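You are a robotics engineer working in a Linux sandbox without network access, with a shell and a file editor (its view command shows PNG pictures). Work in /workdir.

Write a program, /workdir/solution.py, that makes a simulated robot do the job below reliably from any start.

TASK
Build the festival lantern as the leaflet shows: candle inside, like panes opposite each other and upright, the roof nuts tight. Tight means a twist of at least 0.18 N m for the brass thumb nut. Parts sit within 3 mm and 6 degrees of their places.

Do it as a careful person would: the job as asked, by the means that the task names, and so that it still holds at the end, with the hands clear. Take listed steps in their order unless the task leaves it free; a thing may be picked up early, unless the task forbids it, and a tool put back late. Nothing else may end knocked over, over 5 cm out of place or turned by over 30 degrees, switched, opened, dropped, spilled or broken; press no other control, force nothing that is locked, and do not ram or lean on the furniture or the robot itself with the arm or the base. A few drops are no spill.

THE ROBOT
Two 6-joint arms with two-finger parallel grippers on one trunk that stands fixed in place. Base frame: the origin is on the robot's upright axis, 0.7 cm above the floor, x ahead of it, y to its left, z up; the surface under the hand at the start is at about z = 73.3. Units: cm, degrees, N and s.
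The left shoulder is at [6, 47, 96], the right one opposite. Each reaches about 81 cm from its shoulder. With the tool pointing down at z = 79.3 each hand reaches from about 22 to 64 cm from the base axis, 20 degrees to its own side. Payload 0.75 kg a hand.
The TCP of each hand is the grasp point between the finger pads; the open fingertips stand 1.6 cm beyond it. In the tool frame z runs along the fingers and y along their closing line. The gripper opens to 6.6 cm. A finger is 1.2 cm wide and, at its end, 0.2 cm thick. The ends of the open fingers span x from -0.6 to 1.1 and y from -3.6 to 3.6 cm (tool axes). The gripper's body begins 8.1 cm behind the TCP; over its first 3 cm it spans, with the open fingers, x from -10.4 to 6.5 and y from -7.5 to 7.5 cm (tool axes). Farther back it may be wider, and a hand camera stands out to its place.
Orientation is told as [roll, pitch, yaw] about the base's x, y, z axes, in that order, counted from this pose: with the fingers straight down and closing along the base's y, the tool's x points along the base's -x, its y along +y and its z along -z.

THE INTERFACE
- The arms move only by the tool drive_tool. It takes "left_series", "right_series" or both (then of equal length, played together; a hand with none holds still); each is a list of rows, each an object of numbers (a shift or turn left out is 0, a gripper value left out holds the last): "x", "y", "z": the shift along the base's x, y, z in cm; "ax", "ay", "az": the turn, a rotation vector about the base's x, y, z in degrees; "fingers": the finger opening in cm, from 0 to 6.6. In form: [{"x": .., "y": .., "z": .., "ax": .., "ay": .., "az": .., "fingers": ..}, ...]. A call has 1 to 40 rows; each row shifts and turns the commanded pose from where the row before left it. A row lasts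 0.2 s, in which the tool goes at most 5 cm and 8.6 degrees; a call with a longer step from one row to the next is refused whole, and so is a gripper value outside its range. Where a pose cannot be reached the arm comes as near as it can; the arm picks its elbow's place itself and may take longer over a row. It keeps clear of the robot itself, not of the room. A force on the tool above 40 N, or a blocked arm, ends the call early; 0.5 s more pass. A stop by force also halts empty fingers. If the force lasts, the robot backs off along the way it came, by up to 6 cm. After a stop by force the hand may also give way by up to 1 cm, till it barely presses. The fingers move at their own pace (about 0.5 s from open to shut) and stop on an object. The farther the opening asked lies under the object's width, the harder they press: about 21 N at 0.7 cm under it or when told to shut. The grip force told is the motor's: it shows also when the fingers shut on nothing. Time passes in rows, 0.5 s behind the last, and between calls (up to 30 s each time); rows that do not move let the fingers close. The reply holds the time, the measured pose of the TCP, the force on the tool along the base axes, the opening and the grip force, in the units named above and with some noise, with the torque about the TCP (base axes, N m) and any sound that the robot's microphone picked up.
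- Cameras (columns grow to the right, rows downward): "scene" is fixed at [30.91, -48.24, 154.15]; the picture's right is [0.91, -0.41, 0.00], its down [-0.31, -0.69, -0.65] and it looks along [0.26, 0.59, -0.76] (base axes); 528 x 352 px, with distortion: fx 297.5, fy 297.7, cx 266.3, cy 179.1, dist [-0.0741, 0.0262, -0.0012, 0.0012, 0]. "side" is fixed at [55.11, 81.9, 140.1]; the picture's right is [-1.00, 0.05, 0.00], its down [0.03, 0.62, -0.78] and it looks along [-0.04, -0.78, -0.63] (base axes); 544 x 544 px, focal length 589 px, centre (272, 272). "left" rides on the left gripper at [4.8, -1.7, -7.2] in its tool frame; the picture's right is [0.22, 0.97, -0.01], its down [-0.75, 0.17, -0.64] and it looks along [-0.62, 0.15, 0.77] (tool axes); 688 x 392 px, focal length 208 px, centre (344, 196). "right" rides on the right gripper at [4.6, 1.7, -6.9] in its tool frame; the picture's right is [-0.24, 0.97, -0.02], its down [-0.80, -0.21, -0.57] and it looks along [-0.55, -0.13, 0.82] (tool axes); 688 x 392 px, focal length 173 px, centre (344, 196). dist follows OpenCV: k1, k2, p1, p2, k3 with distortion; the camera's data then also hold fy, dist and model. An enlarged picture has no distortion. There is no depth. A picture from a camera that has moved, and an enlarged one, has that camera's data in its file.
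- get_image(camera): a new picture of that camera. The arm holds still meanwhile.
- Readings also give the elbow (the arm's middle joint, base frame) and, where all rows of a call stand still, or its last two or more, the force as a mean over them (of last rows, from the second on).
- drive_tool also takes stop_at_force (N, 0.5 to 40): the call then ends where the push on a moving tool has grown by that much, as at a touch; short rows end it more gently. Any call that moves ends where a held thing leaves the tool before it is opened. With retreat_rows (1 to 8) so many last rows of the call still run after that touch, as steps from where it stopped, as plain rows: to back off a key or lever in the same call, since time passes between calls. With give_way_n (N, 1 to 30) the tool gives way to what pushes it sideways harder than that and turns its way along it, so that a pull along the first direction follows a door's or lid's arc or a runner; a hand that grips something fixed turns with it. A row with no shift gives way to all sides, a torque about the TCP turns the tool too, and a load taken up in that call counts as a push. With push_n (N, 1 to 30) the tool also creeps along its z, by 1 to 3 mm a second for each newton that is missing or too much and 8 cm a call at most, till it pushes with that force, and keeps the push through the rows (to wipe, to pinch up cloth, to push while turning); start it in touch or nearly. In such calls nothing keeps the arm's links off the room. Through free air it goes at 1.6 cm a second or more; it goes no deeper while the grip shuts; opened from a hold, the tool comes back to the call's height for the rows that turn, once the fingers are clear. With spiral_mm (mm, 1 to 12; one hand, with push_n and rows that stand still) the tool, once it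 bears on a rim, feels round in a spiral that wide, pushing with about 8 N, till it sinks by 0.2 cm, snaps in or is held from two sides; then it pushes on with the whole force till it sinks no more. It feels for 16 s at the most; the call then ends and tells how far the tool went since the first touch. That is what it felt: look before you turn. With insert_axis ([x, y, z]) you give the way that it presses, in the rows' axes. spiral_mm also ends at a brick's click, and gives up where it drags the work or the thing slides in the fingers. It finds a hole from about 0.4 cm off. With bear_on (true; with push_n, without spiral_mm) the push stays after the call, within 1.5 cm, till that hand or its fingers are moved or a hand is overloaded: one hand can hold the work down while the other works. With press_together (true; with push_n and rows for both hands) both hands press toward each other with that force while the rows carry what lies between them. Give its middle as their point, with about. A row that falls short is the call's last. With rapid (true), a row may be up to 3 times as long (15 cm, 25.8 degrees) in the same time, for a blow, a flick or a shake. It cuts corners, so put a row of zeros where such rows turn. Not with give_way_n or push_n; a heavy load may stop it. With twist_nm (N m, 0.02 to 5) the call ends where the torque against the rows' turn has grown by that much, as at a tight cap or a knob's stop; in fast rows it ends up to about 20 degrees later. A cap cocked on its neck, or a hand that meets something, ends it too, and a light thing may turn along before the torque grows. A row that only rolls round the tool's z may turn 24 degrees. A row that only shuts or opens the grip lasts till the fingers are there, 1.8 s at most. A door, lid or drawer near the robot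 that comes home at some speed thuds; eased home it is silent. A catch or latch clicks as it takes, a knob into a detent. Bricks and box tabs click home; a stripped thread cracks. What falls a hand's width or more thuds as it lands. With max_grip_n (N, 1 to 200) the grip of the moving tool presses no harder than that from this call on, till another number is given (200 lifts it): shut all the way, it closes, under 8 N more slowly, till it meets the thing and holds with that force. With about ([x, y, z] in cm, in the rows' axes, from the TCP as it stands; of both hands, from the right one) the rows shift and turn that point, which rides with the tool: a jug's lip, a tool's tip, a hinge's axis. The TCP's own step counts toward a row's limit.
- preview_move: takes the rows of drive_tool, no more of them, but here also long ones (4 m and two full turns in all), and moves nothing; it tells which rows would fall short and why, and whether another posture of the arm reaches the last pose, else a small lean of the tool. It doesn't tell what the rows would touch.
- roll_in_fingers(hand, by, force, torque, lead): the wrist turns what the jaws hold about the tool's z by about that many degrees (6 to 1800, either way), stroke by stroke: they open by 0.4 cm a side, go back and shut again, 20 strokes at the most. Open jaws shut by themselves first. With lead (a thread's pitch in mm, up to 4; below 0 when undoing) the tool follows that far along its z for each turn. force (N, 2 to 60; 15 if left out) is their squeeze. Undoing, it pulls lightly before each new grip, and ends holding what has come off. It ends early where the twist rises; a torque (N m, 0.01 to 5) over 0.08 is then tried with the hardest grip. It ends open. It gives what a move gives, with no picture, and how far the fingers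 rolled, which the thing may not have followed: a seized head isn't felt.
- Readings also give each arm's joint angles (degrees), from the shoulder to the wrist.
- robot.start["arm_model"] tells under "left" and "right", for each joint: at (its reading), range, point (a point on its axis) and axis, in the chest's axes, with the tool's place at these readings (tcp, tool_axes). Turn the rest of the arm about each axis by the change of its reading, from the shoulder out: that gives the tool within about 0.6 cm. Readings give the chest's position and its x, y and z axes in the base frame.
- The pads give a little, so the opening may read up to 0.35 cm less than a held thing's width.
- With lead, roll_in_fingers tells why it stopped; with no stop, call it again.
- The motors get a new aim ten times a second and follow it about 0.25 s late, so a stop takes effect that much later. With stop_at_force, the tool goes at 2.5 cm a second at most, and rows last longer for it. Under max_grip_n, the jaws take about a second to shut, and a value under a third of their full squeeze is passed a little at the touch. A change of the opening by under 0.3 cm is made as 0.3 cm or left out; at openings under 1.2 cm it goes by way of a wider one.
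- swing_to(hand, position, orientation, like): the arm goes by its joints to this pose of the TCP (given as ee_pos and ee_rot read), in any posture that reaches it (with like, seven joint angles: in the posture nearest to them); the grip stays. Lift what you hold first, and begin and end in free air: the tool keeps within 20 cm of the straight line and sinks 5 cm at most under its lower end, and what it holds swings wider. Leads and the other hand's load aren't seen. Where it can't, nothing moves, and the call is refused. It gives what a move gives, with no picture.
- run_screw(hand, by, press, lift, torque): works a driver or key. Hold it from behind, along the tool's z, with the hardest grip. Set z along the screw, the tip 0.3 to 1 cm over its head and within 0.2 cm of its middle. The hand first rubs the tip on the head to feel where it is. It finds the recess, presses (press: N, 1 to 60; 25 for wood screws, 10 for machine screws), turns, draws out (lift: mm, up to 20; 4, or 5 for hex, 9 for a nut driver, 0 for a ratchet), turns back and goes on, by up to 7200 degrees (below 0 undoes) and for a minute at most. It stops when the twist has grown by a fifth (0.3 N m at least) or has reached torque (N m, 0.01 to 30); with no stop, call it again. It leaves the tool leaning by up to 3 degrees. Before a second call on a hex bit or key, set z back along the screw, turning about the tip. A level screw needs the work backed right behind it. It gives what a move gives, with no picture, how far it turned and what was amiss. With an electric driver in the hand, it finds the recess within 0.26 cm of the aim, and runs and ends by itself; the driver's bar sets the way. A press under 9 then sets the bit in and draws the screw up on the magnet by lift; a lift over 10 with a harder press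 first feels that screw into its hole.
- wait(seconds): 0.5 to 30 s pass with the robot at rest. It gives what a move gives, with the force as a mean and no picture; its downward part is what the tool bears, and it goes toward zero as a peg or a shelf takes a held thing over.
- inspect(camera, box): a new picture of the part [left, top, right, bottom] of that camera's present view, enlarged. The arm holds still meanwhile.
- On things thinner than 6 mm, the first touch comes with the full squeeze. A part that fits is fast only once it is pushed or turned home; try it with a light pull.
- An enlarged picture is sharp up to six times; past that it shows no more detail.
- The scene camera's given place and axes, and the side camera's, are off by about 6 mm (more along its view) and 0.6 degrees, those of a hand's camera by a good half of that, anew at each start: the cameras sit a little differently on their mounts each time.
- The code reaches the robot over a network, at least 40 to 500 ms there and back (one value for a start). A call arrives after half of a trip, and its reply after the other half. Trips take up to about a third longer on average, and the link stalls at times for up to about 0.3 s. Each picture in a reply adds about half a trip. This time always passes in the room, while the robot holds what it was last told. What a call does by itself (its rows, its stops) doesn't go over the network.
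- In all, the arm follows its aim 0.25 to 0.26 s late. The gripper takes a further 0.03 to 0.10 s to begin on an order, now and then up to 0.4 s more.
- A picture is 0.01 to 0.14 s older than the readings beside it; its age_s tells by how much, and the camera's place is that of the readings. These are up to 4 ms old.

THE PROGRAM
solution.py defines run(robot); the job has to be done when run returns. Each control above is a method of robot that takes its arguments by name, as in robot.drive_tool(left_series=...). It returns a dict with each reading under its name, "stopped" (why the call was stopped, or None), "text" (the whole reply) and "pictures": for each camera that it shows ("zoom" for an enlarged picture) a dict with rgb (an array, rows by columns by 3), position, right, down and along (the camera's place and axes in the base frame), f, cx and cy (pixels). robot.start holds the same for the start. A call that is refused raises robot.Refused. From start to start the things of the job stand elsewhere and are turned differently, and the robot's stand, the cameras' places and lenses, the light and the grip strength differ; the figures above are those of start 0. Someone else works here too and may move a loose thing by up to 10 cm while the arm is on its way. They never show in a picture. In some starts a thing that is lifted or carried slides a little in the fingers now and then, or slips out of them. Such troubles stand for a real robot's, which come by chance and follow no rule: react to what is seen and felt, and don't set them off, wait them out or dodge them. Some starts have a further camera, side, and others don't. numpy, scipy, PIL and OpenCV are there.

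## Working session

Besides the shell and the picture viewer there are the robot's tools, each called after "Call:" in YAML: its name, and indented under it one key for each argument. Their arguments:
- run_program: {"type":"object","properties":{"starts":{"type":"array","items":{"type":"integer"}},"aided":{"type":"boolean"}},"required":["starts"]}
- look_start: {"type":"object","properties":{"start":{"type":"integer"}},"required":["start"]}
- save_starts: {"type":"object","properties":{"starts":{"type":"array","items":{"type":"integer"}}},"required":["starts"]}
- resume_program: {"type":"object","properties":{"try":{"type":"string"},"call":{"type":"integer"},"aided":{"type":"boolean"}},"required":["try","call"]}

Start 0 reads:
time: 0.0
left_ee_pos: [38.9, 24.12, 102.1]
left_ee_rot: [0.6, 0.7, -0.1]
left_ft_force: [0.6, 0.0, 0.1]
left_wrist_torque: [-0.02, -0.01, 0.01]
left_finger_gap: 6.6
left_finger_force: 0.0
left_joint angles: [34.8, 8.9, 0.0, 86.1, -0.1, 85.9, 34.7]
left_elbow: [14.59, 41.01, 124.71]
right_ee_pos: [34.29, -7.92, 103.2]
right_ee_rot: [-0.8, 0.6, 0.3]
right_ft_force: [-0.1, -0.3, -0.2]
right_wrist_torque: [0.0, 0.0, -0.01]
right_finger_gap: 6.6
right_finger_force: 0.1
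right_joint angles: [54.1, 26.6, 0.0, 57.7, 0.1, 96.8, 53.7]
right_elbow: [17.0, -31.82, 120.2]
chest position: [0.01, 0.0, 96.02]
chest axes: [[1.0, 0.0, 0.0], [0.0, 1.0, 0.0], [0.0, 0.0, 1.0]]
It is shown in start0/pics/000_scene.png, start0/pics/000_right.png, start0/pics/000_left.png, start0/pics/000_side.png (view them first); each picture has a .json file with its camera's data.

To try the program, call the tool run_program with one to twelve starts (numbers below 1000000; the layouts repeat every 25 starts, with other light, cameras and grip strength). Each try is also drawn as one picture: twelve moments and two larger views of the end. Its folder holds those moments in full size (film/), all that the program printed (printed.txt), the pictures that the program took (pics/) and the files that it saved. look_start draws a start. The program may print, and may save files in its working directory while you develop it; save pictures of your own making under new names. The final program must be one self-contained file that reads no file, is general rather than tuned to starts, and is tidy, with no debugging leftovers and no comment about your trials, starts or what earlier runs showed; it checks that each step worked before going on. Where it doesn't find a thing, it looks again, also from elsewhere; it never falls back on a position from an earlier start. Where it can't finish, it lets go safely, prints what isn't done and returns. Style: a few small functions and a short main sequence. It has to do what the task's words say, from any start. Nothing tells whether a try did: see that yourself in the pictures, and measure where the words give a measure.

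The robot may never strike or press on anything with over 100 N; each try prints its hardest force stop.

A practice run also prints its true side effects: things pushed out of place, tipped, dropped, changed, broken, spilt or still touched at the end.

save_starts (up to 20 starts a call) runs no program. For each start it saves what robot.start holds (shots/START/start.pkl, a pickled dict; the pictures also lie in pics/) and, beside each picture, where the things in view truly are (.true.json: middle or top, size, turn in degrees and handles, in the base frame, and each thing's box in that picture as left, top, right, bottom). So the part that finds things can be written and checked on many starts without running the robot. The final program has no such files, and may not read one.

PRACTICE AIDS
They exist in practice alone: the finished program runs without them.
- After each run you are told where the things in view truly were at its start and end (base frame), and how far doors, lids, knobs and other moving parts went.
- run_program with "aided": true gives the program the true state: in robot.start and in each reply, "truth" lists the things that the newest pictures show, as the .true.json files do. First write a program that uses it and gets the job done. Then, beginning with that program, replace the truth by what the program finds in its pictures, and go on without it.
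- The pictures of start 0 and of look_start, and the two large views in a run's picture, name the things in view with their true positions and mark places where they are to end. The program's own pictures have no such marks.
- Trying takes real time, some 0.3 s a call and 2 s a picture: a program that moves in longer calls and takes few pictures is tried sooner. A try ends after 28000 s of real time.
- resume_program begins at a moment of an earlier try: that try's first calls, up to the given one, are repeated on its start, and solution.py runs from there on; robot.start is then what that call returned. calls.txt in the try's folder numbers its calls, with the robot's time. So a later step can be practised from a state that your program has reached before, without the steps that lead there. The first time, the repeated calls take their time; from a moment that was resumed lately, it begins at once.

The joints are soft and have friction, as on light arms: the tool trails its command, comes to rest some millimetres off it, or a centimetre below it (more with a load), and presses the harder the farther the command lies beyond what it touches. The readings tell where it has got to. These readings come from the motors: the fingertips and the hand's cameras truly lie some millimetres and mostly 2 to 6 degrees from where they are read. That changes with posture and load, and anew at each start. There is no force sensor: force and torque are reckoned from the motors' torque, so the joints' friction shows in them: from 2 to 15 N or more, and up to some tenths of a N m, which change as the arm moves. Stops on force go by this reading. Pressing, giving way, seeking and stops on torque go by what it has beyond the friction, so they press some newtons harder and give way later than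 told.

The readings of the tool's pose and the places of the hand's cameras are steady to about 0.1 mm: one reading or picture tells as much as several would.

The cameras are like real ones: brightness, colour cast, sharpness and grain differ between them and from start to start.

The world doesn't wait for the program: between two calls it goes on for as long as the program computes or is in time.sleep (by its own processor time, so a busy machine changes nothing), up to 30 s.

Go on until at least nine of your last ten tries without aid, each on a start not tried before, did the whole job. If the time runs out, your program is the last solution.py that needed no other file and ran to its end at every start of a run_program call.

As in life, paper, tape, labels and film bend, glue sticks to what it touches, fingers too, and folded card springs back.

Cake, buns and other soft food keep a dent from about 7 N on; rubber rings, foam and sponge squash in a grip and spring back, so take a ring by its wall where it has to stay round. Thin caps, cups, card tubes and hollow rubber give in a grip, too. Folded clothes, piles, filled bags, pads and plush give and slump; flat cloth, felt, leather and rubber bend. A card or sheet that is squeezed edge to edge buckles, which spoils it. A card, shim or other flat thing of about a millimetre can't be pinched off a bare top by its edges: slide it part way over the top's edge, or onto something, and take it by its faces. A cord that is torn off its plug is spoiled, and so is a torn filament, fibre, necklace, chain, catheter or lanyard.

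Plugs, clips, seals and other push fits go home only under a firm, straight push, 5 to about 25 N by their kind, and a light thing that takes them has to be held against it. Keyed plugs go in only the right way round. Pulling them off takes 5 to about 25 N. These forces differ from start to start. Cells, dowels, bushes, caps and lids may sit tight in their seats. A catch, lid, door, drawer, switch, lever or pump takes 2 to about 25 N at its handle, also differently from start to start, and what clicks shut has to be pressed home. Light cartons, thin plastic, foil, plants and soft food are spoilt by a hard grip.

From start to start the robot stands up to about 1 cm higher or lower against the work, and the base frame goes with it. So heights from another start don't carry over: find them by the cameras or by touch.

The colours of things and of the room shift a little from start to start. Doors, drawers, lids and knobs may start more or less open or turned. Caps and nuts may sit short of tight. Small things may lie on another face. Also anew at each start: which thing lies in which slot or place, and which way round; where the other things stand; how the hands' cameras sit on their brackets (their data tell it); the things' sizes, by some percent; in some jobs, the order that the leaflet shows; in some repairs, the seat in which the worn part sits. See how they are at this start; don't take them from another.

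```bash
cd /workdir; ls -laR . | head -60; cat start0/pics/*.json; nproc; free -g
```

```text
.:
total 16
drwxr-xr-x  4 agent agent 4096 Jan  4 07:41 .
drwxr-xr-x 22 root  root  4096 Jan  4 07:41 ..
drwxr-xr-x  2 agent agent 4096 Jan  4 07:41 pics
drwxr-xr-x  3 agent agent 4096 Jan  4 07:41 start0

./pics:
total 8
drwxr-xr-x 2 agent agent 4096 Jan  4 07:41 .
drwxr-xr-x 4 agent agent 4096 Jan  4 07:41 ..

./start0:
total 12
drwxr-xr-x 3 agent agent 4096 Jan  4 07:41 .
drwxr-xr-x 4 agent agent 4096 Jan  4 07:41 ..
drwxr-xr-x 2 agent agent 4096 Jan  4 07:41 pics

./start0/pics:
total 1504
drwxr-xr-x 2 agent agent   4096 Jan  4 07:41 .
drwxr-xr-x 3 agent agent   4096 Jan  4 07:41 ..
-rw-r--r-- 1 agent agent    194 Jan  1  1970 000_left.json
-rw-r--r-- 1 agent agent 335949 Jan  1  1970 000_left.png
-rw-r--r-- 1 agent agent    195 Jan  1  1970 000_right.json
-rw-r--r-- 1 agent agent 417377 Jan  1  1970 000_right.png
-rw-r--r-- 1 agent agent    274 Jan  1  1970 000_scene.json
-rw-r--r-- 1 agent agent 312288 Jan  1  1970 000_scene.png
-rw-r--r-- 1 agent agent    194 Jan  1  1970 000_side.json
-rw-r--r-- 1 agent agent 440654 Jan  1  1970 000_side.png
{"position": [34.19, 22.3, 109.32], "right": [-0.2234, 0.9745, 0.0209], "down": [0.7559, 0.1597, 0.6348], "along": [0.6154, 0.1576, -0.7724], "f": 207.8, "cx": 344.0, "cy": 196.0, "age_s": 0.03}{"position": [29.72, -6.24, 110.08], "right": [0.239, 0.971, -0.0007], "down": [0.8019, -0.1969, 0.564], "along": [0.5476, -0.1354, -0.8258], "f": 173.2, "cx": 344.0, "cy": 196.0, "age_s": 0.033}{"position": [30.91, -48.24, 154.15], "right": [0.9139, -0.4059, 0.0], "down": [-0.3081, -0.6937, -0.651], "along": [0.2642, 0.595, -0.7591], "f": 297.5, "cx": 266.3, "cy": 179.1, "fy": 297.7, "dist": [-0.0741, 0.0262, -0.0012, 0.0012, 0], "model": "radial",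 "age_s": 0.049}{"position": [55.11, 81.9, 140.1], "right": [-0.9987, 0.0515, 0.0], "down": [0.0322, 0.6245, -0.7804], "along": [-0.0402, -0.7794, -0.6253], "f": 589.0, "cx": 272.0, "cy": 272.0, "age_s": 0.043}2
               total        used        free      shared  buff/cache   available
Mem:               3           0           3           0           0           3
Swap:              0           0           0
```

View /workdir/start0/pics/000_scene.png

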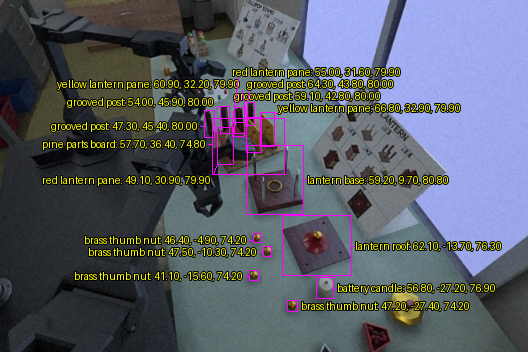

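View /workdir/start0/pics/000_right.png

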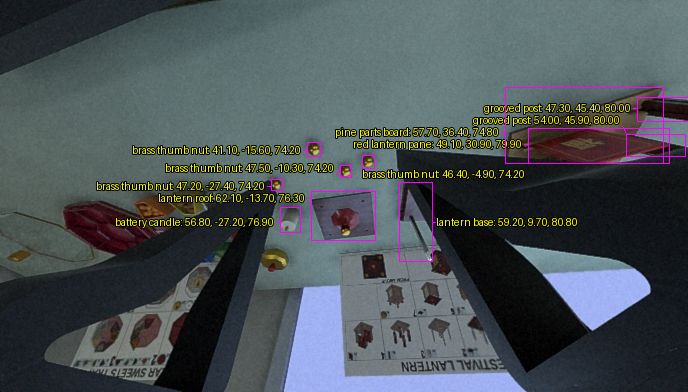

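View /workdir/start0/pics/000_left.png

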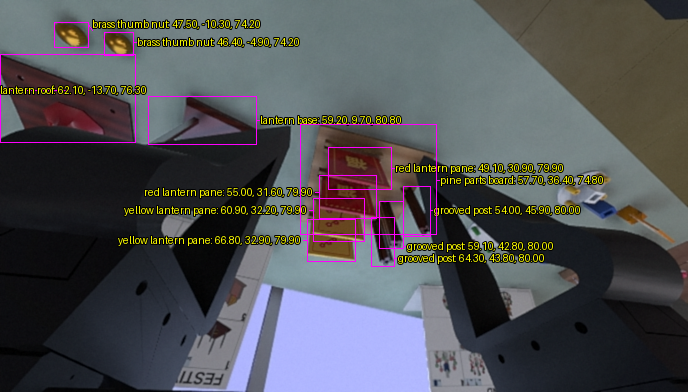

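View /workdir/start0/pics/000_side.png

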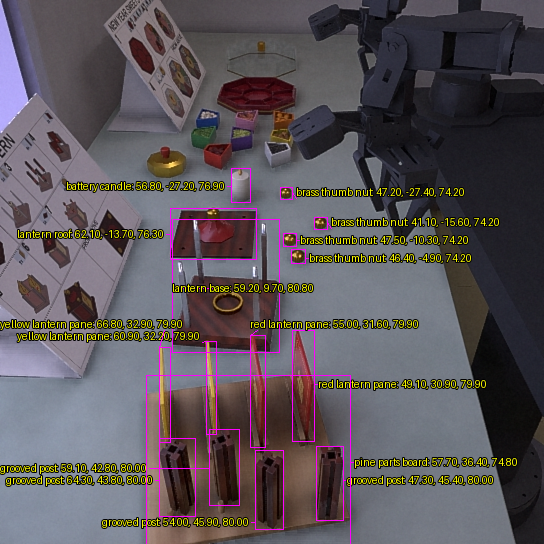

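Call:
save_starts:
  starts: [0,1,2,3,4,5,6,7,8,9,10,11]

```text
shots/0: start.pkl, pics/000_scene.true.json, pics/000_right.true.json, pics/000_left.true.json, pics/000_side.true.json
shots/1: start.pkl, pics/000_scene.true.json, pics/000_right.true.json, pics/000_left.true.json, pics/000_side.true.json
shots/2: start.pkl, pics/000_scene.true.json, pics/000_right.true.json, pics/000_left.true.json, pics/000_side.true.json
shots/3: start.pkl, pics/000_scene.true.json, pics/000_right.true.json, pics/000_left.true.json, pics/000_side.true.json
shots/4: start.pkl, pics/000_scene.true.json, pics/000_right.true.json, pics/000_left.true.json, pics/000_side.true.json
shots/5: start.pkl, pics/000_scene.true.json, pics/000_right.true.json, pics/000_left.true.json, pics/000_side.true.json
shots/6: start.pkl, pics/000_scene.true.json, pics/000_right.true.json, pics/000_left.true.json, pics/000_side.true.json
shots/7: start.pkl, pics/000_scene.true.json, pics/000_right.true.json, pics/000_left.true.json, pics/000_side.true.json
shots/8: start.pkl, pics/000_scene.true.json, pics/000_right.true.json, pics/000_left.true.json, pics/000_side.true.json
shots/9: start.pkl, pics/000_scene.true.json, pics/000_right.true.json, pics/000_left.true.json, pics/000_side.true.json
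shots/10: start.pkl, pics/000_scene.true.json, pics/000_right.true.json, pics/000_left.true.json, pics/000_side.true.json
shots/11: start.pkl, pics/000_scene.true.json, pics/000_right.true.json, pics/000_left.true.json, pics/000_side.true.json
```

```bash
cd /workdir; ls -R shots | head -40; cat shots/0/pics/*side.true.json; python3 -V; python3 -c "import cv2,scipy,numpy;print(cv2.__version__,scipy.__version__,numpy.__version__)"; pip list 2>/dev/null
```

```text
shots:
0
1
10
11
2
3
4
5
6
7
8
9

shots/0:
pics
start.pkl

shots/0/pics:
000_left.json
000_left.png
000_left.true.json
000_right.json
000_right.png
000_right.true.json
000_scene.json
000_scene.png
000_scene.true.json
000_side.json
000_side.png
000_side.true.json

shots/1:
pics
start.pkl

shots/1/pics:
000_left.json
000_left.png
000_left.true.json
{"time_s": 0.0, "things": [{"name": "lantern base", "centre": [59.2, 9.7, 80.8], "size": [15.5, 15.5, 15.1], "yaw": -99.0, "tilt": 0, "foot_top_z": [73.3, 88.4], "box": [172, 219, 279, 352]}, {"name": "grooved post", "centre": [47.3, 45.4, 80.0], "size": [2.2, 2.2, 11.4], "yaw": 91.0, "tilt": 0, "foot_top_z": [74.3, 85.7], "box": [316, 446, 343, 520]}, {"name": "grooved post", "centre": [54.0, 45.9, 80.0], "size": [2.2, 2.2, 11.4], "yaw": -35.0, "tilt": 0, "foot_top_z": [74.3, 85.7], "box": [255, 450, 283, 529]}, {"name": "grooved post", "centre": [59.1, 42.8, 80.0], "size": [2.2, 2.2, 11.4], "yaw": -69.0, "tilt": 0, "foot_top_z": [74.3, 85.7], "box": [209, 429, 239, 505]}, {"name": "grooved post", "centre": [64.3, 43.8, 80.0], "size": [2.2, 2.2, 11.4], "yaw": -117.0, "tilt": 0, "foot_top_z": [74.3, 85.7], "box": [159, 438, 195, 516]}, {"name": "red lantern pane", "centre": [49.1, 30.9, 79.9], "size": [9.4, 0.4, 11.3], "yaw": -83.0, "tilt": 2, "foot_top_z": [74.3, 85.6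], "box": [292, 330, 314, 441]}, {"name": "yellow lantern pane", "centre": [60.9, 32.2, 79.9], "size": [9.4, 0.4, 11.3], "yaw": -83.0, "tilt": 2, "foot_top_z": [74.3, 85.6], "box": [206, 341, 216, 434]}, {"name": "red lantern pane", "centre": [55.0, 31.6, 79.9], "size": [9.4, 0.4, 11.3], "yaw": -83.0, "tilt": 2, "foot_top_z": [74.3, 85.6], "box": [250, 335, 265, 447]}, {"name": "yellow lantern pane", "centre": [66.8, 32.9, 79.9], "size": [9.4, 0.4, 11.3], "yaw": -83.0, "tilt": 2, "foot_top_z": [74.3, 85.6], "box": [159, 347, 170, 442]}, {"name": "battery candle", "centre": [56.8, -27.2, 76.9], "size": [3.8, 3.8, 7.2], "yaw": 111.0, "tilt": 0, "foot_top_z": [73.3, 80.5], "box": [231, 168, 250, 202]}, {"name": "lantern roof", "centre": [62.1, -13.7, 76.3], "size": [15.5, 15.5, 5.9], "yaw": -94.0, "tilt": 0, "foot_top_z": [73.3, 79.2], "box": [170, 208, 256, 259]}, {"name": "brass thumb nut", "centre": [46.4, -4.9, 74.2], "size": [2.5, 2.5, 1.8], "yaw": 81.0, "tilt": 0, "foot_top_z": [73.3, 75.1], "box": [291, 249, 305, 263]}, {"name": "brass thumb nut", "centre": [47.5, -10.3, 74.2], "size": [2.5, 2.5, 1.8], "yaw": 72.0, "tilt": 0, "foot_top_z": [73.3, 75.1], "box": [283, 233, 296, 246]}, {"name": "brass thumb nut", "centre": [41.1, -15.6, 74.2], "size": [2.5, 2.5, 1.8], "yaw": 49.0, "tilt": 0, "foot_top_z": [73.3, 75.1], "box": [314, 217, 327, 229]}, {"name": "brass thumb nut", "centre": [47.2, -27.4, 74.2], "size": [2.5, 2.5, 1.8], "yaw": 61.0, "tilt": 0, "foot_top_z": [73.3, 75.1], "box": [280, 187, 292, 199]}, {"name": "pine parts board", "centre": [57.7, 36.4, 74.8], "size": [22.8, 23.8, 3.0], "yaw": -83.0, "tilt": 0, "foot_top_z": [73.3, 76.3], "box": [146, 375, 350, 544]}]}Python 3.13.15
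4.12.0 1.16.1 2.3.5
```

```bash
cd /workdir; python3 -c "
import pickle,numpy as np
s=pickle.load(open('shots/0/start.pkl','rb'))
for k,v in s.items():
    if k=='pictures':
        for c,p in v.items(): print(c,{a:(b if a!='rgb' else b.shape) for a,b in p.items()})
    else: print(k,repr(v))
"
cat > sheet.py <<'E'
import sys
from PIL import Image, ImageDraw
def sheet(files,out,cols=3,scale=1.0,label=True):
    ims=[Image.open(f).convert('RGB') for f in files]
    ims=[i.resize((int(i.width*scale),int(i.height*scale)),Image.LANCZOS) for i in ims]
    w=max(i.width for i in ims);h=max(i.height for i in ims)
    rows=(len(ims)+cols-1)//cols
    S=Image.new('RGB',(w*cols,h*rows))
    d=ImageDraw.Draw(S)
    for k,i in enumerate(ims):
        S.paste(i,(w*(k%cols),h*(k//cols)))
        if label: d.text((w*(k%cols)+3,h*(k//cols)+3),files[k][-40:],fill=(0,255,0))
    S.save(out)
if __name__=='__main__':
    sheet(sys.argv[4:],sys.argv[1],int(sys.argv[2]),float(sys.argv[3]))
E
python3 sheet.py /tmp/s.png 3 1 shots/{0,1,2,3,4,5,6,7,8,9,10,11}/pics/000_scene.png
```

```text
stopped None
text 'time: 0.0\nleft_ee_pos: [38.9, 24.12, 102.1]\nleft_ee_rot: [0.6, 0.7, -0.1]\nleft_ft_force: [0.6, 0.0, 0.1]\nleft_wrist_torque: [-0.02, -0.01, 0.01]\nleft_finger_gap: 6.6\nleft_finger_force: 0.0\nleft_joint angles: [34.8, 8.9, 0.0, 86.1, -0.1, 85.9, 34.7]\nleft_elbow: [14.59, 41.01, 124.71]\nright_ee_pos: [34.29, -7.92, 103.2]\nright_ee_rot: [-0.8, 0.6, 0.3]\nright_ft_force: [-0.1, -0.3, -0.2]\nright_wrist_torque: [0.0, 0.0, -0.01]\nright_finger_gap: 6.6\nright_finger_force: 0.1\nright_joint angles: [54.1, 26.6, 0.0, 57.7, 0.1, 96.8, 53.7]\nright_elbow: [17.0, -31.82, 120.2]\nchest position: [0.01, 0.0, 96.02]\nchest axes: [[1.0, 0.0, 0.0], [0.0, 1.0, 0.0], [0.0, 0.0, 1.0]]'
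time 0.0
left_ee_pos [38.9, 24.12, 102.1]
left_ee_rot [0.6, 0.7, -0.1]
left_ft_force [0.6, 0.0, 0.1]
left_wrist_torque [-0.02, -0.01, 0.01]
left_finger_gap 6.6
left_finger_force 0.0
left_joint angles [34.8, 8.9, 0.0, 86.1, -0.1, 85.9, 34.7]
left_elbow [14.59, 41.01, 124.71]
right_ee_pos [34.29, -7.92, 103.2]
right_ee_rot [-0.8, 0.6, 0.3]
right_ft_force [-0.1, -0.3, -0.2]
right_wrist_torque [0.0, 0.0, -0.01]
right_finger_gap 6.6
right_finger_force 0.1
right_joint angles [54.1, 26.6, 0.0, 57.7, 0.1, 96.8, 53.7]
right_elbow [17.0, -31.82, 120.2]
chest position [0.01, 0.0, 96.02]
chest axes [[1.0, 0.0, 0.0], [0.0, 1.0, 0.0], [0.0, 0.0, 1.0]]
scene {'position': array([ 30.91, -48.24, 154.15]), 'right': array([ 0.9139, -0.4059,  0.    ]), 'down': array([-0.3081, -0.6937, -0.651 ]), 'along': array([ 0.2642,  0.595 , -0.7591]), 'f': 297.5, 'cx': 266.3, 'cy': 179.1, 'fy': 297.7, 'dist': array([-0.0741,  0.0262, -0.0012,  0.0012,  0.    ]), 'model': 'radial', 'age_s': 0.049, 'rgb': (352, 528, 3)}
right {'position': array([ 29.72,  -6.24, 110.08]), 'right': array([ 2.39e-01,  9.71e-01, -7.00e-04]), 'down': array([ 0.8019, -0.1969,  0.564 ]), 'along': array([ 0.5476, -0.1354, -0.8258]), 'f': 173.2, 'cx': 344.0, 'cy': 196.0, 'age_s': 0.033, 'rgb': (392, 688, 3)}
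left {'position': array([ 34.19,  22.3 , 109.32]), 'right': array([-0.2234,  0.9745,  0.0209]), 'down': array([0.7559, 0.1597, 0.6348]), 'along': array([ 0.6154,  0.1576, -0.7724]), 'f': 207.8, 'cx': 344.0, 'cy': 196.0, 'age_s': 0.03, 'rgb': (392, 688, 3)}
side {'position': array([ 55.11,  81.9 , 140.1 ]), 'right': array([-0.9987,  0.0515,  0.    ]), 'down': array([ 0.0322,  0.6245, -0.7804]), 'along': array([-0.0402, -0.7794, -0.6253]), 'f': 589.0, 'cx': 272.0, 'cy': 272.0, 'age_s': 0.043, 'rgb': (544, 544, 3)}
arm_model {'left': {'at': [34.85, 8.93, 0.0, 86.14, -0.08, 85.93, 34.66], 'range': [[-175.0, 175.0], [-104.0, 70.0], [0.0, 0.0], [2.0, 178.0], [-175.0, 175.0], [-105.0, 126.0], [-175.0, 175.0]], 'point': [[6.0, 47.0, -4.81], [6.0, 47.0, 0.0], [6.0, 47.0, 0.0], [14.65, 40.98, 28.71], [31.0, 29.6, 26.94], [39.17, 23.9, 26.06], [39.03, 24.02, 15.59]], 'axis': [[0.0, 0.0, -1.0], [0.5714, 0.8207, 0.0], [0.0, 0.0, 0.0], [0.5714, 0.8207, 0.0], [-0.8175, 0.5692, 0.0884], [0.5715, 0.8206, 0.0014], [0.0135, -0.0112, 0.9998]], 'slides': [False, False, False, False, False, False, False], 'tcp': [38.91, 24.13, 6.09], 'tool_axes': [[-0.9999, 0.0025, 0.0127], [0.0027, 0.9999, 0.0111], [-0.0127, 0.0112, -0.9999]]}, 'right': {'at': [54.07, 26.59, 0.0, 57.67, 0.1, 96.78, 53.74], 'range': [[-175.0, 175.0], [-104.0, 70.0], [0.0, 0.0], [2.0, 178.0], [-175.0, 175.0], [-105.0, 126.0], [-175.0, 175.0]], 'point': [[6.0, -47.0, -4.8], [6.0, -47.0, 0.0], [6.0, -47.0, 0.0], [17.0, -31.82, 24.16], [28.68, -15.7, 26.17], [34.52, -7.65, 27.17], [34.4, -7.79, 16.69]], 'axis': [[0.0, 0.0, 1.0], [-0.8097, 0.5868, 0.0], [0.0, 0.0, 0.0], [-0.8097, 0.5868, 0.0], [0.5839, 0.8056, 0.1002], [-0.8098, 0.5867, 0.0017], [-0.0119, -0.0135, -0.9998]], 'slides': [False, False, False, False, False, False, False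], 'tcp': [34.29, -7.92, 7.2], 'tool_axes': [[-0.9999, -0.005, 0.0112], [-0.0052, 0.9999, -0.0135], [-0.0111, -0.0135, -0.9998]]}}
```

View /tmp/s.png

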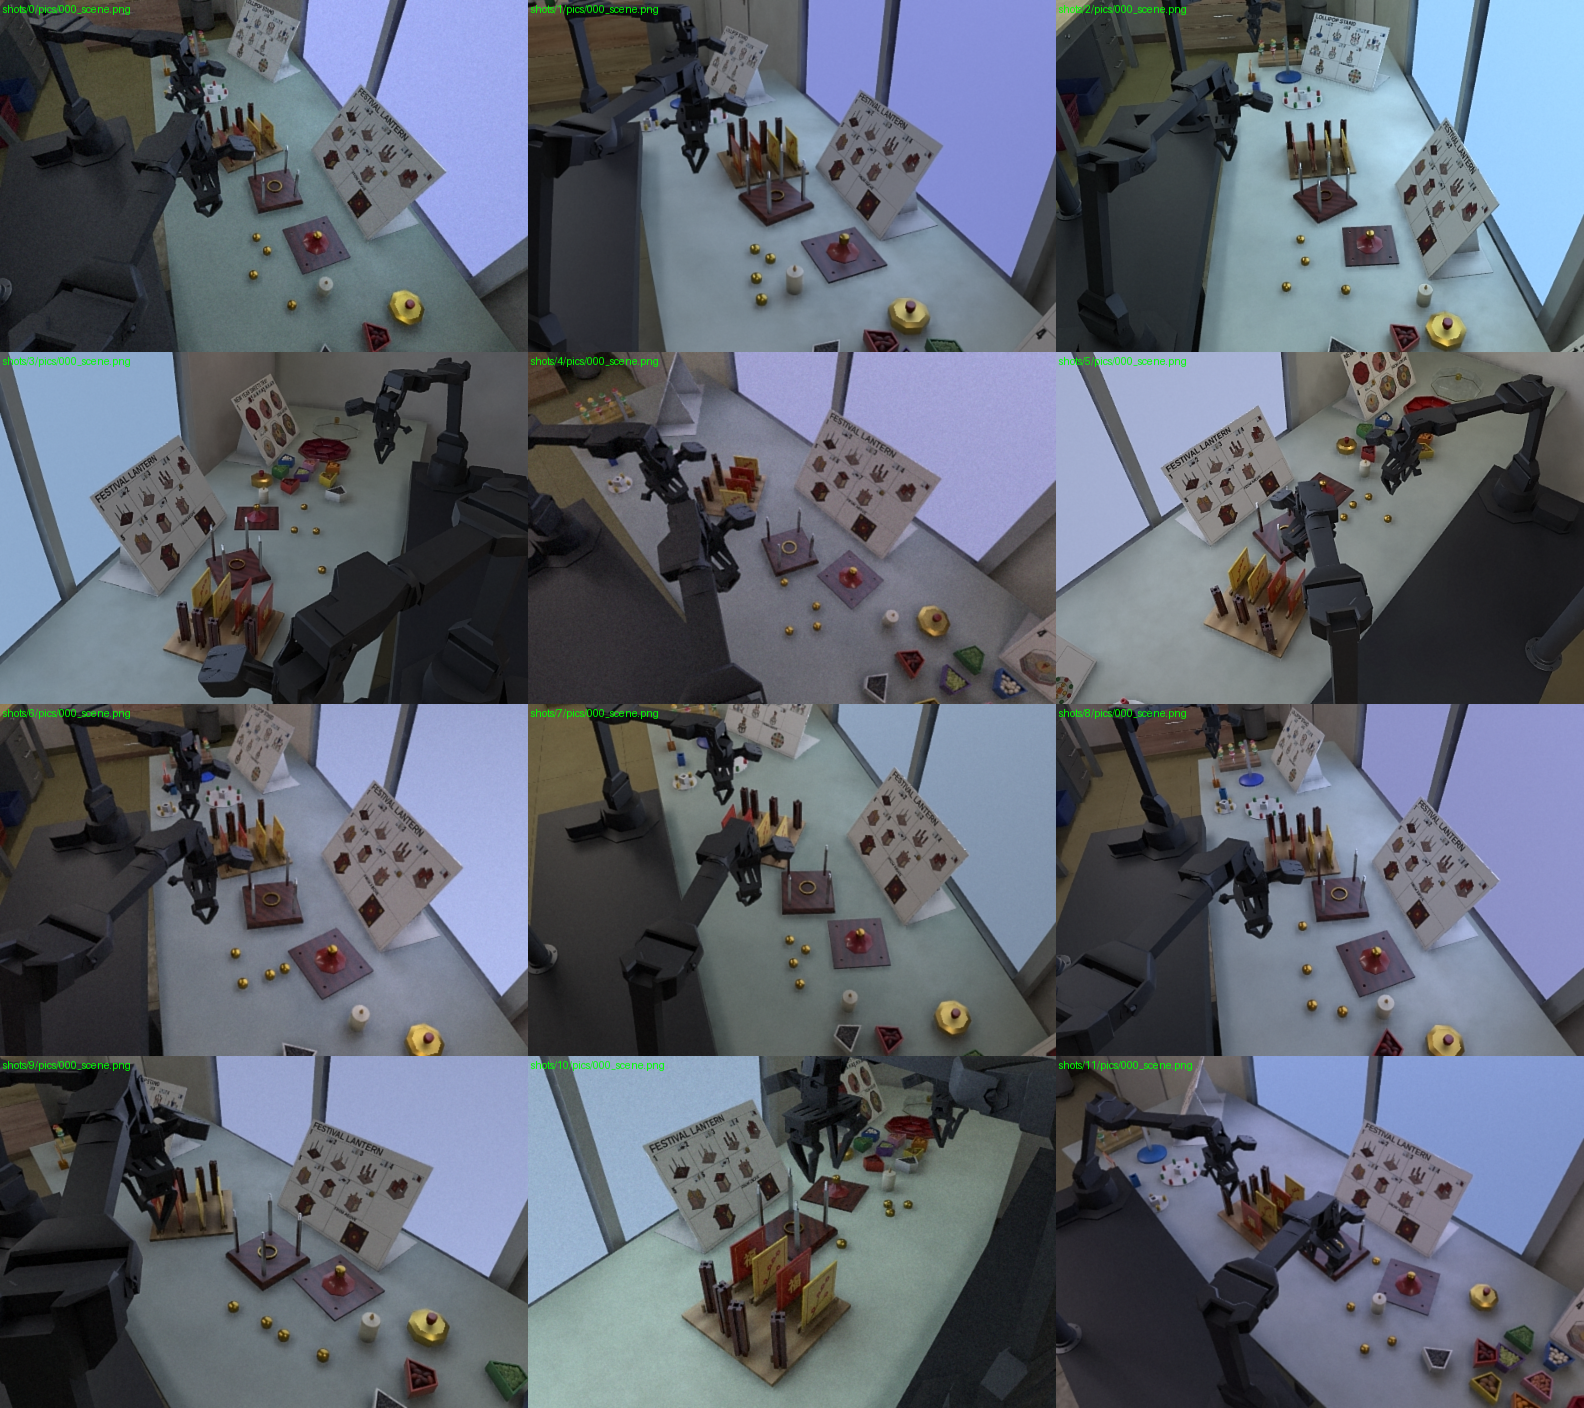

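Call:
save_starts:
  starts: [12,13,14,15,16,17,18,19,20,21,22,23,24,25,26,27,28,29,30,31]

```text
shots/12: start.pkl, pics/000_scene.true.json, pics/000_right.true.json, pics/000_left.true.json, pics/000_side.true.json
shots/13: start.pkl, pics/000_scene.true.json, pics/000_right.true.json, pics/000_left.true.json, pics/000_side.true.json
shots/14: start.pkl, pics/000_scene.true.json, pics/000_right.true.json, pics/000_left.true.json, pics/000_side.true.json
shots/15: start.pkl, pics/000_scene.true.json, pics/000_right.true.json, pics/000_left.true.json, pics/000_side.true.json
shots/16: start.pkl, pics/000_scene.true.json, pics/000_right.true.json, pics/000_left.true.json, pics/000_side.true.json
shots/17: start.pkl, pics/000_scene.true.json, pics/000_right.true.json, pics/000_left.true.json, pics/000_side.true.json
shots/18: start.pkl, pics/000_scene.true.json, pics/000_right.true.json, pics/000_left.true.json, pics/000_side.true.json
shots/19: start.pkl, pics/000_scene.true.json, pics/000_right.true.json, pics/000_left.true.json, pics/000_side.true.json
shots/20: start.pkl, pics/000_scene.true.json, pics/000_right.true.json, pics/000_left.true.json, pics/000_side.true.json
shots/21: start.pkl, pics/000_scene.true.json, pics/000_right.true.json, pics/000_left.true.json, pics/000_side.true.json
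shots/22: start.pkl, pics/000_scene.true.json, pics/000_right.true.json, pics/000_left.true.json, pics/000_side.true.json
shots/23: start.pkl, pics/000_scene.true.json, pics/000_right.true.json, pics/000_left.true.json, pics/000_side.true.json
shots/24: start.pkl, pics/000_scene.true.json, pics/000_right.true.json, pics/000_left.true.json, pics/000_side.true.json
shots/25: start.pkl, pics/000_scene.true.json, pics/000_right.true.json, pics/000_left.true.json, pics/000_side.true.json
shots/26: start.pkl, pics/000_scene.true.json, pics/000_right.true.json, pics/000_left.true.json, pics/000_side.true.json
shots/27: start.pkl, pics/000_scene.true.json, pics/000_right.true.json, pics/000_left.true.json, pics/000_side.true.json
shots/28: start.pkl, pics/000_scene.true.json, pics/000_right.true.json, pics/000_left.true.json, pics/000_side.true.json
shots/29: start.pkl, pics/000_scene.true.json, pics/000_right.true.json, pics/000_left.true.json, pics/000_side.true.json
shots/30: start.pkl, pics/000_scene.true.json, pics/000_right.true.json, pics/000_left.true.json, pics/000_side.true.json
shots/31: start.pkl, pics/000_scene.true.json, pics/000_right.true.json, pics/000_left.true.json, pics/000_side.true.json
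```

```bash
cd /workdir; cat > stats.py <<'E'
import json,glob,pickle,numpy as np
for s in range(32):
    T={}
    seen=set()
    for f in glob.glob(f'shots/{s}/pics/*.true.json'):
        for t in json.load(open(f))['things']:
            k=(t['name'],tuple(t.get('centre',t.get('top',[]))))
            if k in seen: continue
            seen.add(k);T.setdefault(t['name'],[]).append(t)
    st=pickle.load(open(f'shots/{s}/start.pkl','rb'))
    b=T['lantern base'][0];r=T['lantern roof'][0];c=T['battery candle'][0];B=T['pine parts board'][0]
    print(s,'base',b['centre'][:2],b['yaw'],b['size'],b['foot_top_z'],'roof',r['centre'][:2],r['yaw'],r['size'][::2],'cand',c['centre'][:2],c['size'][::2],'board',B['centre'][:2],B['yaw'],B['size'])
    print('    posts',[(t['centre'][:2],t['yaw']) for t in T['grooved post']],T['grooved post'][0]['size'],'f',st['pictures']['left']['f'],st['pictures']['right']['f'],list(st['pictures']))
    if s<8:
      print('    panes',[(t['centre'][:2],t['yaw'],t['tilt']) for t in T['red lantern pane']+T['yellow lantern pane']],T['red lantern pane'][0]['size'])
      print('    nuts',[(t['centre'][:2],t['tilt']) for t in T['brass thumb nut']],T['brass thumb nut'][0]['size'],st['left_ee_pos'],st['right_ee_pos'])
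print(set(T))
E
python3 stats.py
cat > solution.py <<'E'
import numpy as np
def run(robot):
    for cam,box in [('scene',[660-528+150,50,660-528+290,210]),('scene',[260,50,340,130]),('scene',[330,70,420,160]),('scene',[260,110,340,190]),('scene',[310,130,390,210]),('scene',[225,150,300,225]),('scene',[285,190,360,260])]:
        r=robot.inspect(camera=cam,box=box)
        print(r['text'], {k:v for k,v in r['pictures']['zoom'].items() if k!='rgb'}, r['pictures']['zoom']['rgb'].shape)
E
```

```text
0 base [59.2, 9.7] -99.0 [15.5, 15.5, 15.1] [73.3, 88.4] roof [62.1, -13.7] -94.0 [15.5, 5.9] cand [56.8, -27.2] [3.8, 7.2] board [57.7, 36.4] -83.0 [22.8, 23.8, 3.0]
    posts [([47.3, 45.4], 91.0), ([54.0, 45.9], -35.0), ([59.1, 42.8], -69.0), ([64.3, 43.8], -117.0)] [2.2, 2.2, 11.4] f 207.8 173.2 ['scene', 'right', 'left', 'side']
    panes [([49.1, 30.9], -83.0, 2), ([55.0, 31.6], -83.0, 2), ([60.9, 32.2], -83.0, 2), ([66.8, 32.9], -83.0, 2)] [9.4, 0.4, 11.3]
    nuts [([46.4, -4.9], 0), ([47.5, -10.3], 0), ([41.1, -15.6], 0), ([47.2, -27.4], 0)] [2.5, 2.5, 1.8] [38.9, 24.12, 102.1] [34.29, -7.92, 103.2]
1 base [56.3, 13.0] -71.0 [16.4, 16.4, 16.0] [73.0, 89.0] roof [67.7, -13.3] -82.0 [16.4, 6.3] cand [52.4, -22.2] [4.0, 7.7] board [57.0, 37.1] -83.0 [24.2, 25.2, 3.2]
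    posts [([48.2, 44.2], -89.0), ([53.0, 47.2], -74.0), ([59.2, 43.3], -178.0), ([64.9, 44.3], 173.0)] [2.3, 2.3, 12.1] f 198.9 208.8 ['scene', 'right', 'left', 'side']
    panes [([48.0, 31.3], -83.0, 2), ([54.2, 32.0], -83.0, 2), ([60.5, 32.8], -83.0, 2), ([66.7, 33.5], -83.0, 2)] [9.9, 0.4, 12.0]
    nuts [([46.1, -6.7], 0), ([49.2, -11.2], 0), ([44.4, -17.2], 0), ([44.1, -24.1], 0)] [2.6, 2.6, 1.9] [34.47, 27.83, 106.12] [33.9, -9.56, 103.37]Traceback (most recent call last):
  File "/workdir/stats.py", line 11, in <module>
    b=T['lantern base'][0];r=T['lantern roof'][0];c=T['battery candle'][0];B=T['pine parts board'][0]
                                                                             ~^^^^^^^^^^^^^^^^^^^^
KeyError: 'pine parts board'
```

Call:
run_program:
  starts: [4]

```text
start 4: the program ran to its end; ended at 2 s after 7 calls; force stops 0; side effects: none; picture: runs/003_start4/film.png
truly, at the start (base frame, cm): lantern base middle [56.4, -1.6, 81.9], turned -115.0 degrees; grooved post middle [46.8, 32.5, 81.0], turned 142.0 degrees; grooved post middle [51.7, 34.5, 81.0], turned 124.0 degrees; grooved post middle [59.5, 37.8, 81.0], turned -132.0 degrees; grooved post middle [61.2, 41.9, 81.0], turned -25.0 degrees; red lantern pane middle [64.2, 29.8, 81.0], turned -55.0 degrees; yellow lantern pane middle [54.8, 23.3, 81.0], turned -55.0 degrees; red lantern pane middle [59.5, 26.5, 81.0], turned -55.0 degrees; yellow lantern pane middle [68.9, 33.1, 81.0], turned -55.0 degrees; battery candle middle [59.4, -38.8, 78.1], turned 90.0 degrees; lantern roof middle [63.0, -22.1, 77.5], turned -95.0 degrees; brass thumb nut middle [47.1, -8.7, 75.5], turned 58.0 degrees; brass thumb nut middle [48.3, -20.9, 75.5],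 turned 75.0 degrees; brass thumb nut middle [43.9, -25.1, 75.5], turned 76.0 degrees; brass thumb nut middle [37.4, -20.4, 75.5], turned 92.0 degrees; pine parts board middle [59.5, 31.8, 76.0], turned -55.0 degrees
truly, at the end (base frame, cm): lantern base middle [56.4, -1.6, 81.9], turned -115.0 degrees; grooved post middle [46.8, 32.5, 81.0], turned 142.0 degrees; grooved post middle [51.7, 34.5, 81.0], turned 124.0 degrees; grooved post middle [59.5, 37.8, 81.0], turned -132.0 degrees; grooved post middle [61.2, 41.9, 81.0], turned -25.0 degrees; red lantern pane middle [64.2, 29.8, 81.0], turned -55.0 degrees; yellow lantern pane middle [54.8, 23.3, 81.0], turned -55.0 degrees; red lantern pane middle [59.5, 26.5, 81.0], turned -55.0 degrees; yellow lantern pane middle [68.9, 33.1, 81.0], turned -55.0 degrees; battery candle middle [59.4, -38.8, 78.1], turned 90.0 degrees; lantern roof middle [63.0, -22.1, 77.5], turned -95.0 degrees; brass thumb nut middle [47.1, -8.7, 75.5], turned 58.0 degrees; brass thumb nut middle [48.3, -20.9, 75.5], turned 75.0 degrees; brass thumb nut middle [43.9, -25.1, 75.5], turned 76.0 degrees; brass thumb nut middle [37.4, -20.4, 75.5], turned 92.0 degrees; pine parts board middle [59.5, 31.8, 76.0], turned -55.0 degrees
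2.17 times; it has an f, cx and cy of its own {'position': array([ 15.7 , -39.46, 163.54]), 'right': array([ 0.714 , -0.7002,  0.    ]), 'down': array([-0.5706, -0.5818, -0.5795]), 'along': array([ 0.4058,  0.4138, -0.8149]), 'f': 685.5, 'cx': 52.5, 'cy': 293.3, 'age_s': 0.055} (354, 528, 3)
4.35 times; it has an f, cx and cy of its own {'position': array([ 15.7 , -39.46, 163.54]), 'right': array([ 0.714 , -0.7002,  0.    ]), 'down': array([-0.5706, -0.5818, -0.5795]), 'along': array([ 0.4058,  0.4138, -0.8149]), 'f': 1372.5, 'cx': 72.2, 'cy': 582.0, 'age_s': 0.108} (354, 528, 3)
3.85 times; it has an f, cx and cy of its own {'position': array([ 15.7 , -39.46, 163.54]), 'right': array([ 0.714 , -0.7002,  0.    ]), 'down': array([-0.5706, -0.5818, -0.5795]), 'along': array([ 0.4058,  0.4138, -0.8149]), 'f': 1215.2, 'cx': -199.0, 'cy': 440.5, 'age_s': 0.115} (354, 528, 3)
4.41 times; it has an f, cx and cy of its own {'position': array([ 15.7 , -39.46, 163.54]), 'right': array([ 0.714 , -0.7002,  0.    ]), 'down': array([-0.5706, -0.5818, -0.5795]), 'along': array([ 0.4058,  0.4138, -0.8149]), 'f': 1391.6, 'cx': 70.7, 'cy': 320.6, 'age_s': 0.055} (354, 528, 3)
4.38 times; it has an f, cx and cy of its own {'position': array([ 15.7 , -39.46, 163.54]), 'right': array([ 0.714 , -0.7002,  0.    ]), 'down': array([-0.5706, -0.5818, -0.5795]), 'along': array([ 0.4058,  0.4138, -0.8149]), 'f': 1384.1, 'cx': -149.5, 'cy': 231.7, 'age_s': 0.071} (354, 528, 3)
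4.72 times; it has an f, cx and cy of its own {'position': array([ 15.7 , -39.46, 163.54]), 'right': array([ 0.714 , -0.7002,  0.    ]), 'down': array([-0.5706, -0.5818, -0.5795]), 'along': array([ 0.4058,  0.4138, -0.8149]), 'f': 1489.3, 'cx': 235.0, 'cy': 152.7, 'age_s': 0.058} (354, 528, 3)
5.01 times; it has an f, cx and cy of its own {'position': array([ 15.7 , -39.46, 163.54]), 'right': array([ 0.714 , -0.7002,  0.    ]), 'down': array([-0.5706, -0.5818, -0.5795]), 'along': array([ 0.4058,  0.4138, -0.8149]), 'f': 1582.1, 'cx': -69.5, 'cy': -38.2, 'age_s': 0.111} (354, 528, 3)
```

```bash
cd /workdir; ls -R runs/003_start4; cat runs/003_start4/calls.txt; sed -i "s/B=T\['pine parts board'\]\[0\]/B=[v for k,v in T.items() if 'board' in k][0][0]/" stats.py; python3 stats.py; python3 sheet.py /tmp/s.png 3 1 runs/003_start4/pics/*zoom*.png
```

```text
runs/003_start4:
calls.txt
film
film.png
pics
printed.txt
solution.py

runs/003_start4/film:
00_0s.png
01_0s.png
02_0s.png
03_0s.png
04_0s.png
05_0s.png
06_2s.png
07_2s.png
08_2s.png
09_2s.png
10_2s.png
11_2s.png

runs/003_start4/pics:
000_left.json
000_left.png
000_right.json
000_right.png
000_scene.json
000_scene.png
000_side.json
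000_side.png
001_zoom.json
001_zoom.png
002_zoom.json
002_zoom.png
003_zoom.json
003_zoom.png
004_zoom.json
004_zoom.png
005_zoom.json
005_zoom.png
006_zoom.json
006_zoom.png
007_zoom.json
007_zoom.png
1 0.1 s inspect
2 0.5 s inspect
3 0.8 s inspect
4 1.1 s inspect
5 1.5 s inspect
6 1.8 s inspect
7 2.1 s inspect
0 base [59.2, 9.7] -99.0 [15.5, 15.5, 15.1] [73.3, 88.4] roof [62.1, -13.7] -94.0 [15.5, 5.9] cand [56.8, -27.2] [3.8, 7.2] board [57.7, 36.4] -83.0 [22.8, 23.8, 3.0]
    posts [([47.3, 45.4], 91.0), ([54.0, 45.9], -35.0), ([59.1, 42.8], -69.0), ([64.3, 43.8], -117.0)] [2.2, 2.2, 11.4] f 207.8 173.2 ['scene', 'right', 'left', 'side']
    panes [([49.1, 30.9], -83.0, 2), ([55.0, 31.6], -83.0, 2), ([60.9, 32.2], -83.0, 2), ([66.8, 32.9], -83.0, 2)] [9.4, 0.4, 11.3]
    nuts [([46.4, -4.9], 0), ([47.5, -10.3], 0), ([41.1, -15.6], 0), ([47.2, -27.4], 0)] [2.5, 2.5, 1.8] [38.9, 24.12, 102.1] [34.29, -7.92, 103.2]
1 base [56.3, 13.0] -71.0 [16.4, 16.4, 16.0] [73.0, 89.0] roof [67.7, -13.3] -82.0 [16.4, 6.3] cand [52.4, -22.2] [4.0, 7.7] board [57.0, 37.1] -83.0 [24.2, 25.2, 3.2]
    posts [([48.2, 44.2], -89.0), ([53.0, 47.2], -74.0), ([59.2, 43.3], -178.0), ([64.9, 44.3], 173.0)] [2.3, 2.3, 12.1] f 198.9 208.8 ['scene', 'right', 'left', 'side']
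    panes [([48.0, 31.3], -83.0, 2), ([54.2, 32.0], -83.0, 2), ([60.5, 32.8], -83.0, 2), ([66.7, 33.5], -83.0, 2)] [9.9, 0.4, 12.0]
    nuts [([46.1, -6.7], 0), ([49.2, -11.2], 0), ([44.4, -17.2], 0), ([44.1, -24.1], 0)] [2.6, 2.6, 1.9] [34.47, 27.83, 106.12] [33.9, -9.56, 103.37]Traceback (most recent call last):
  File "/workdir/stats.py", line 11, in <module>
    b=T['lantern base'][0];r=T['lantern roof'][0];c=T['battery candle'][0];B=[v for k,v in T.items() if 'board' in k][0][0]
                                                                             ~~~~~~~~~~~~~~~~~~~~~~~~~~~~~~~~~~~~~~~~^^^
IndexError: list index out of range
```

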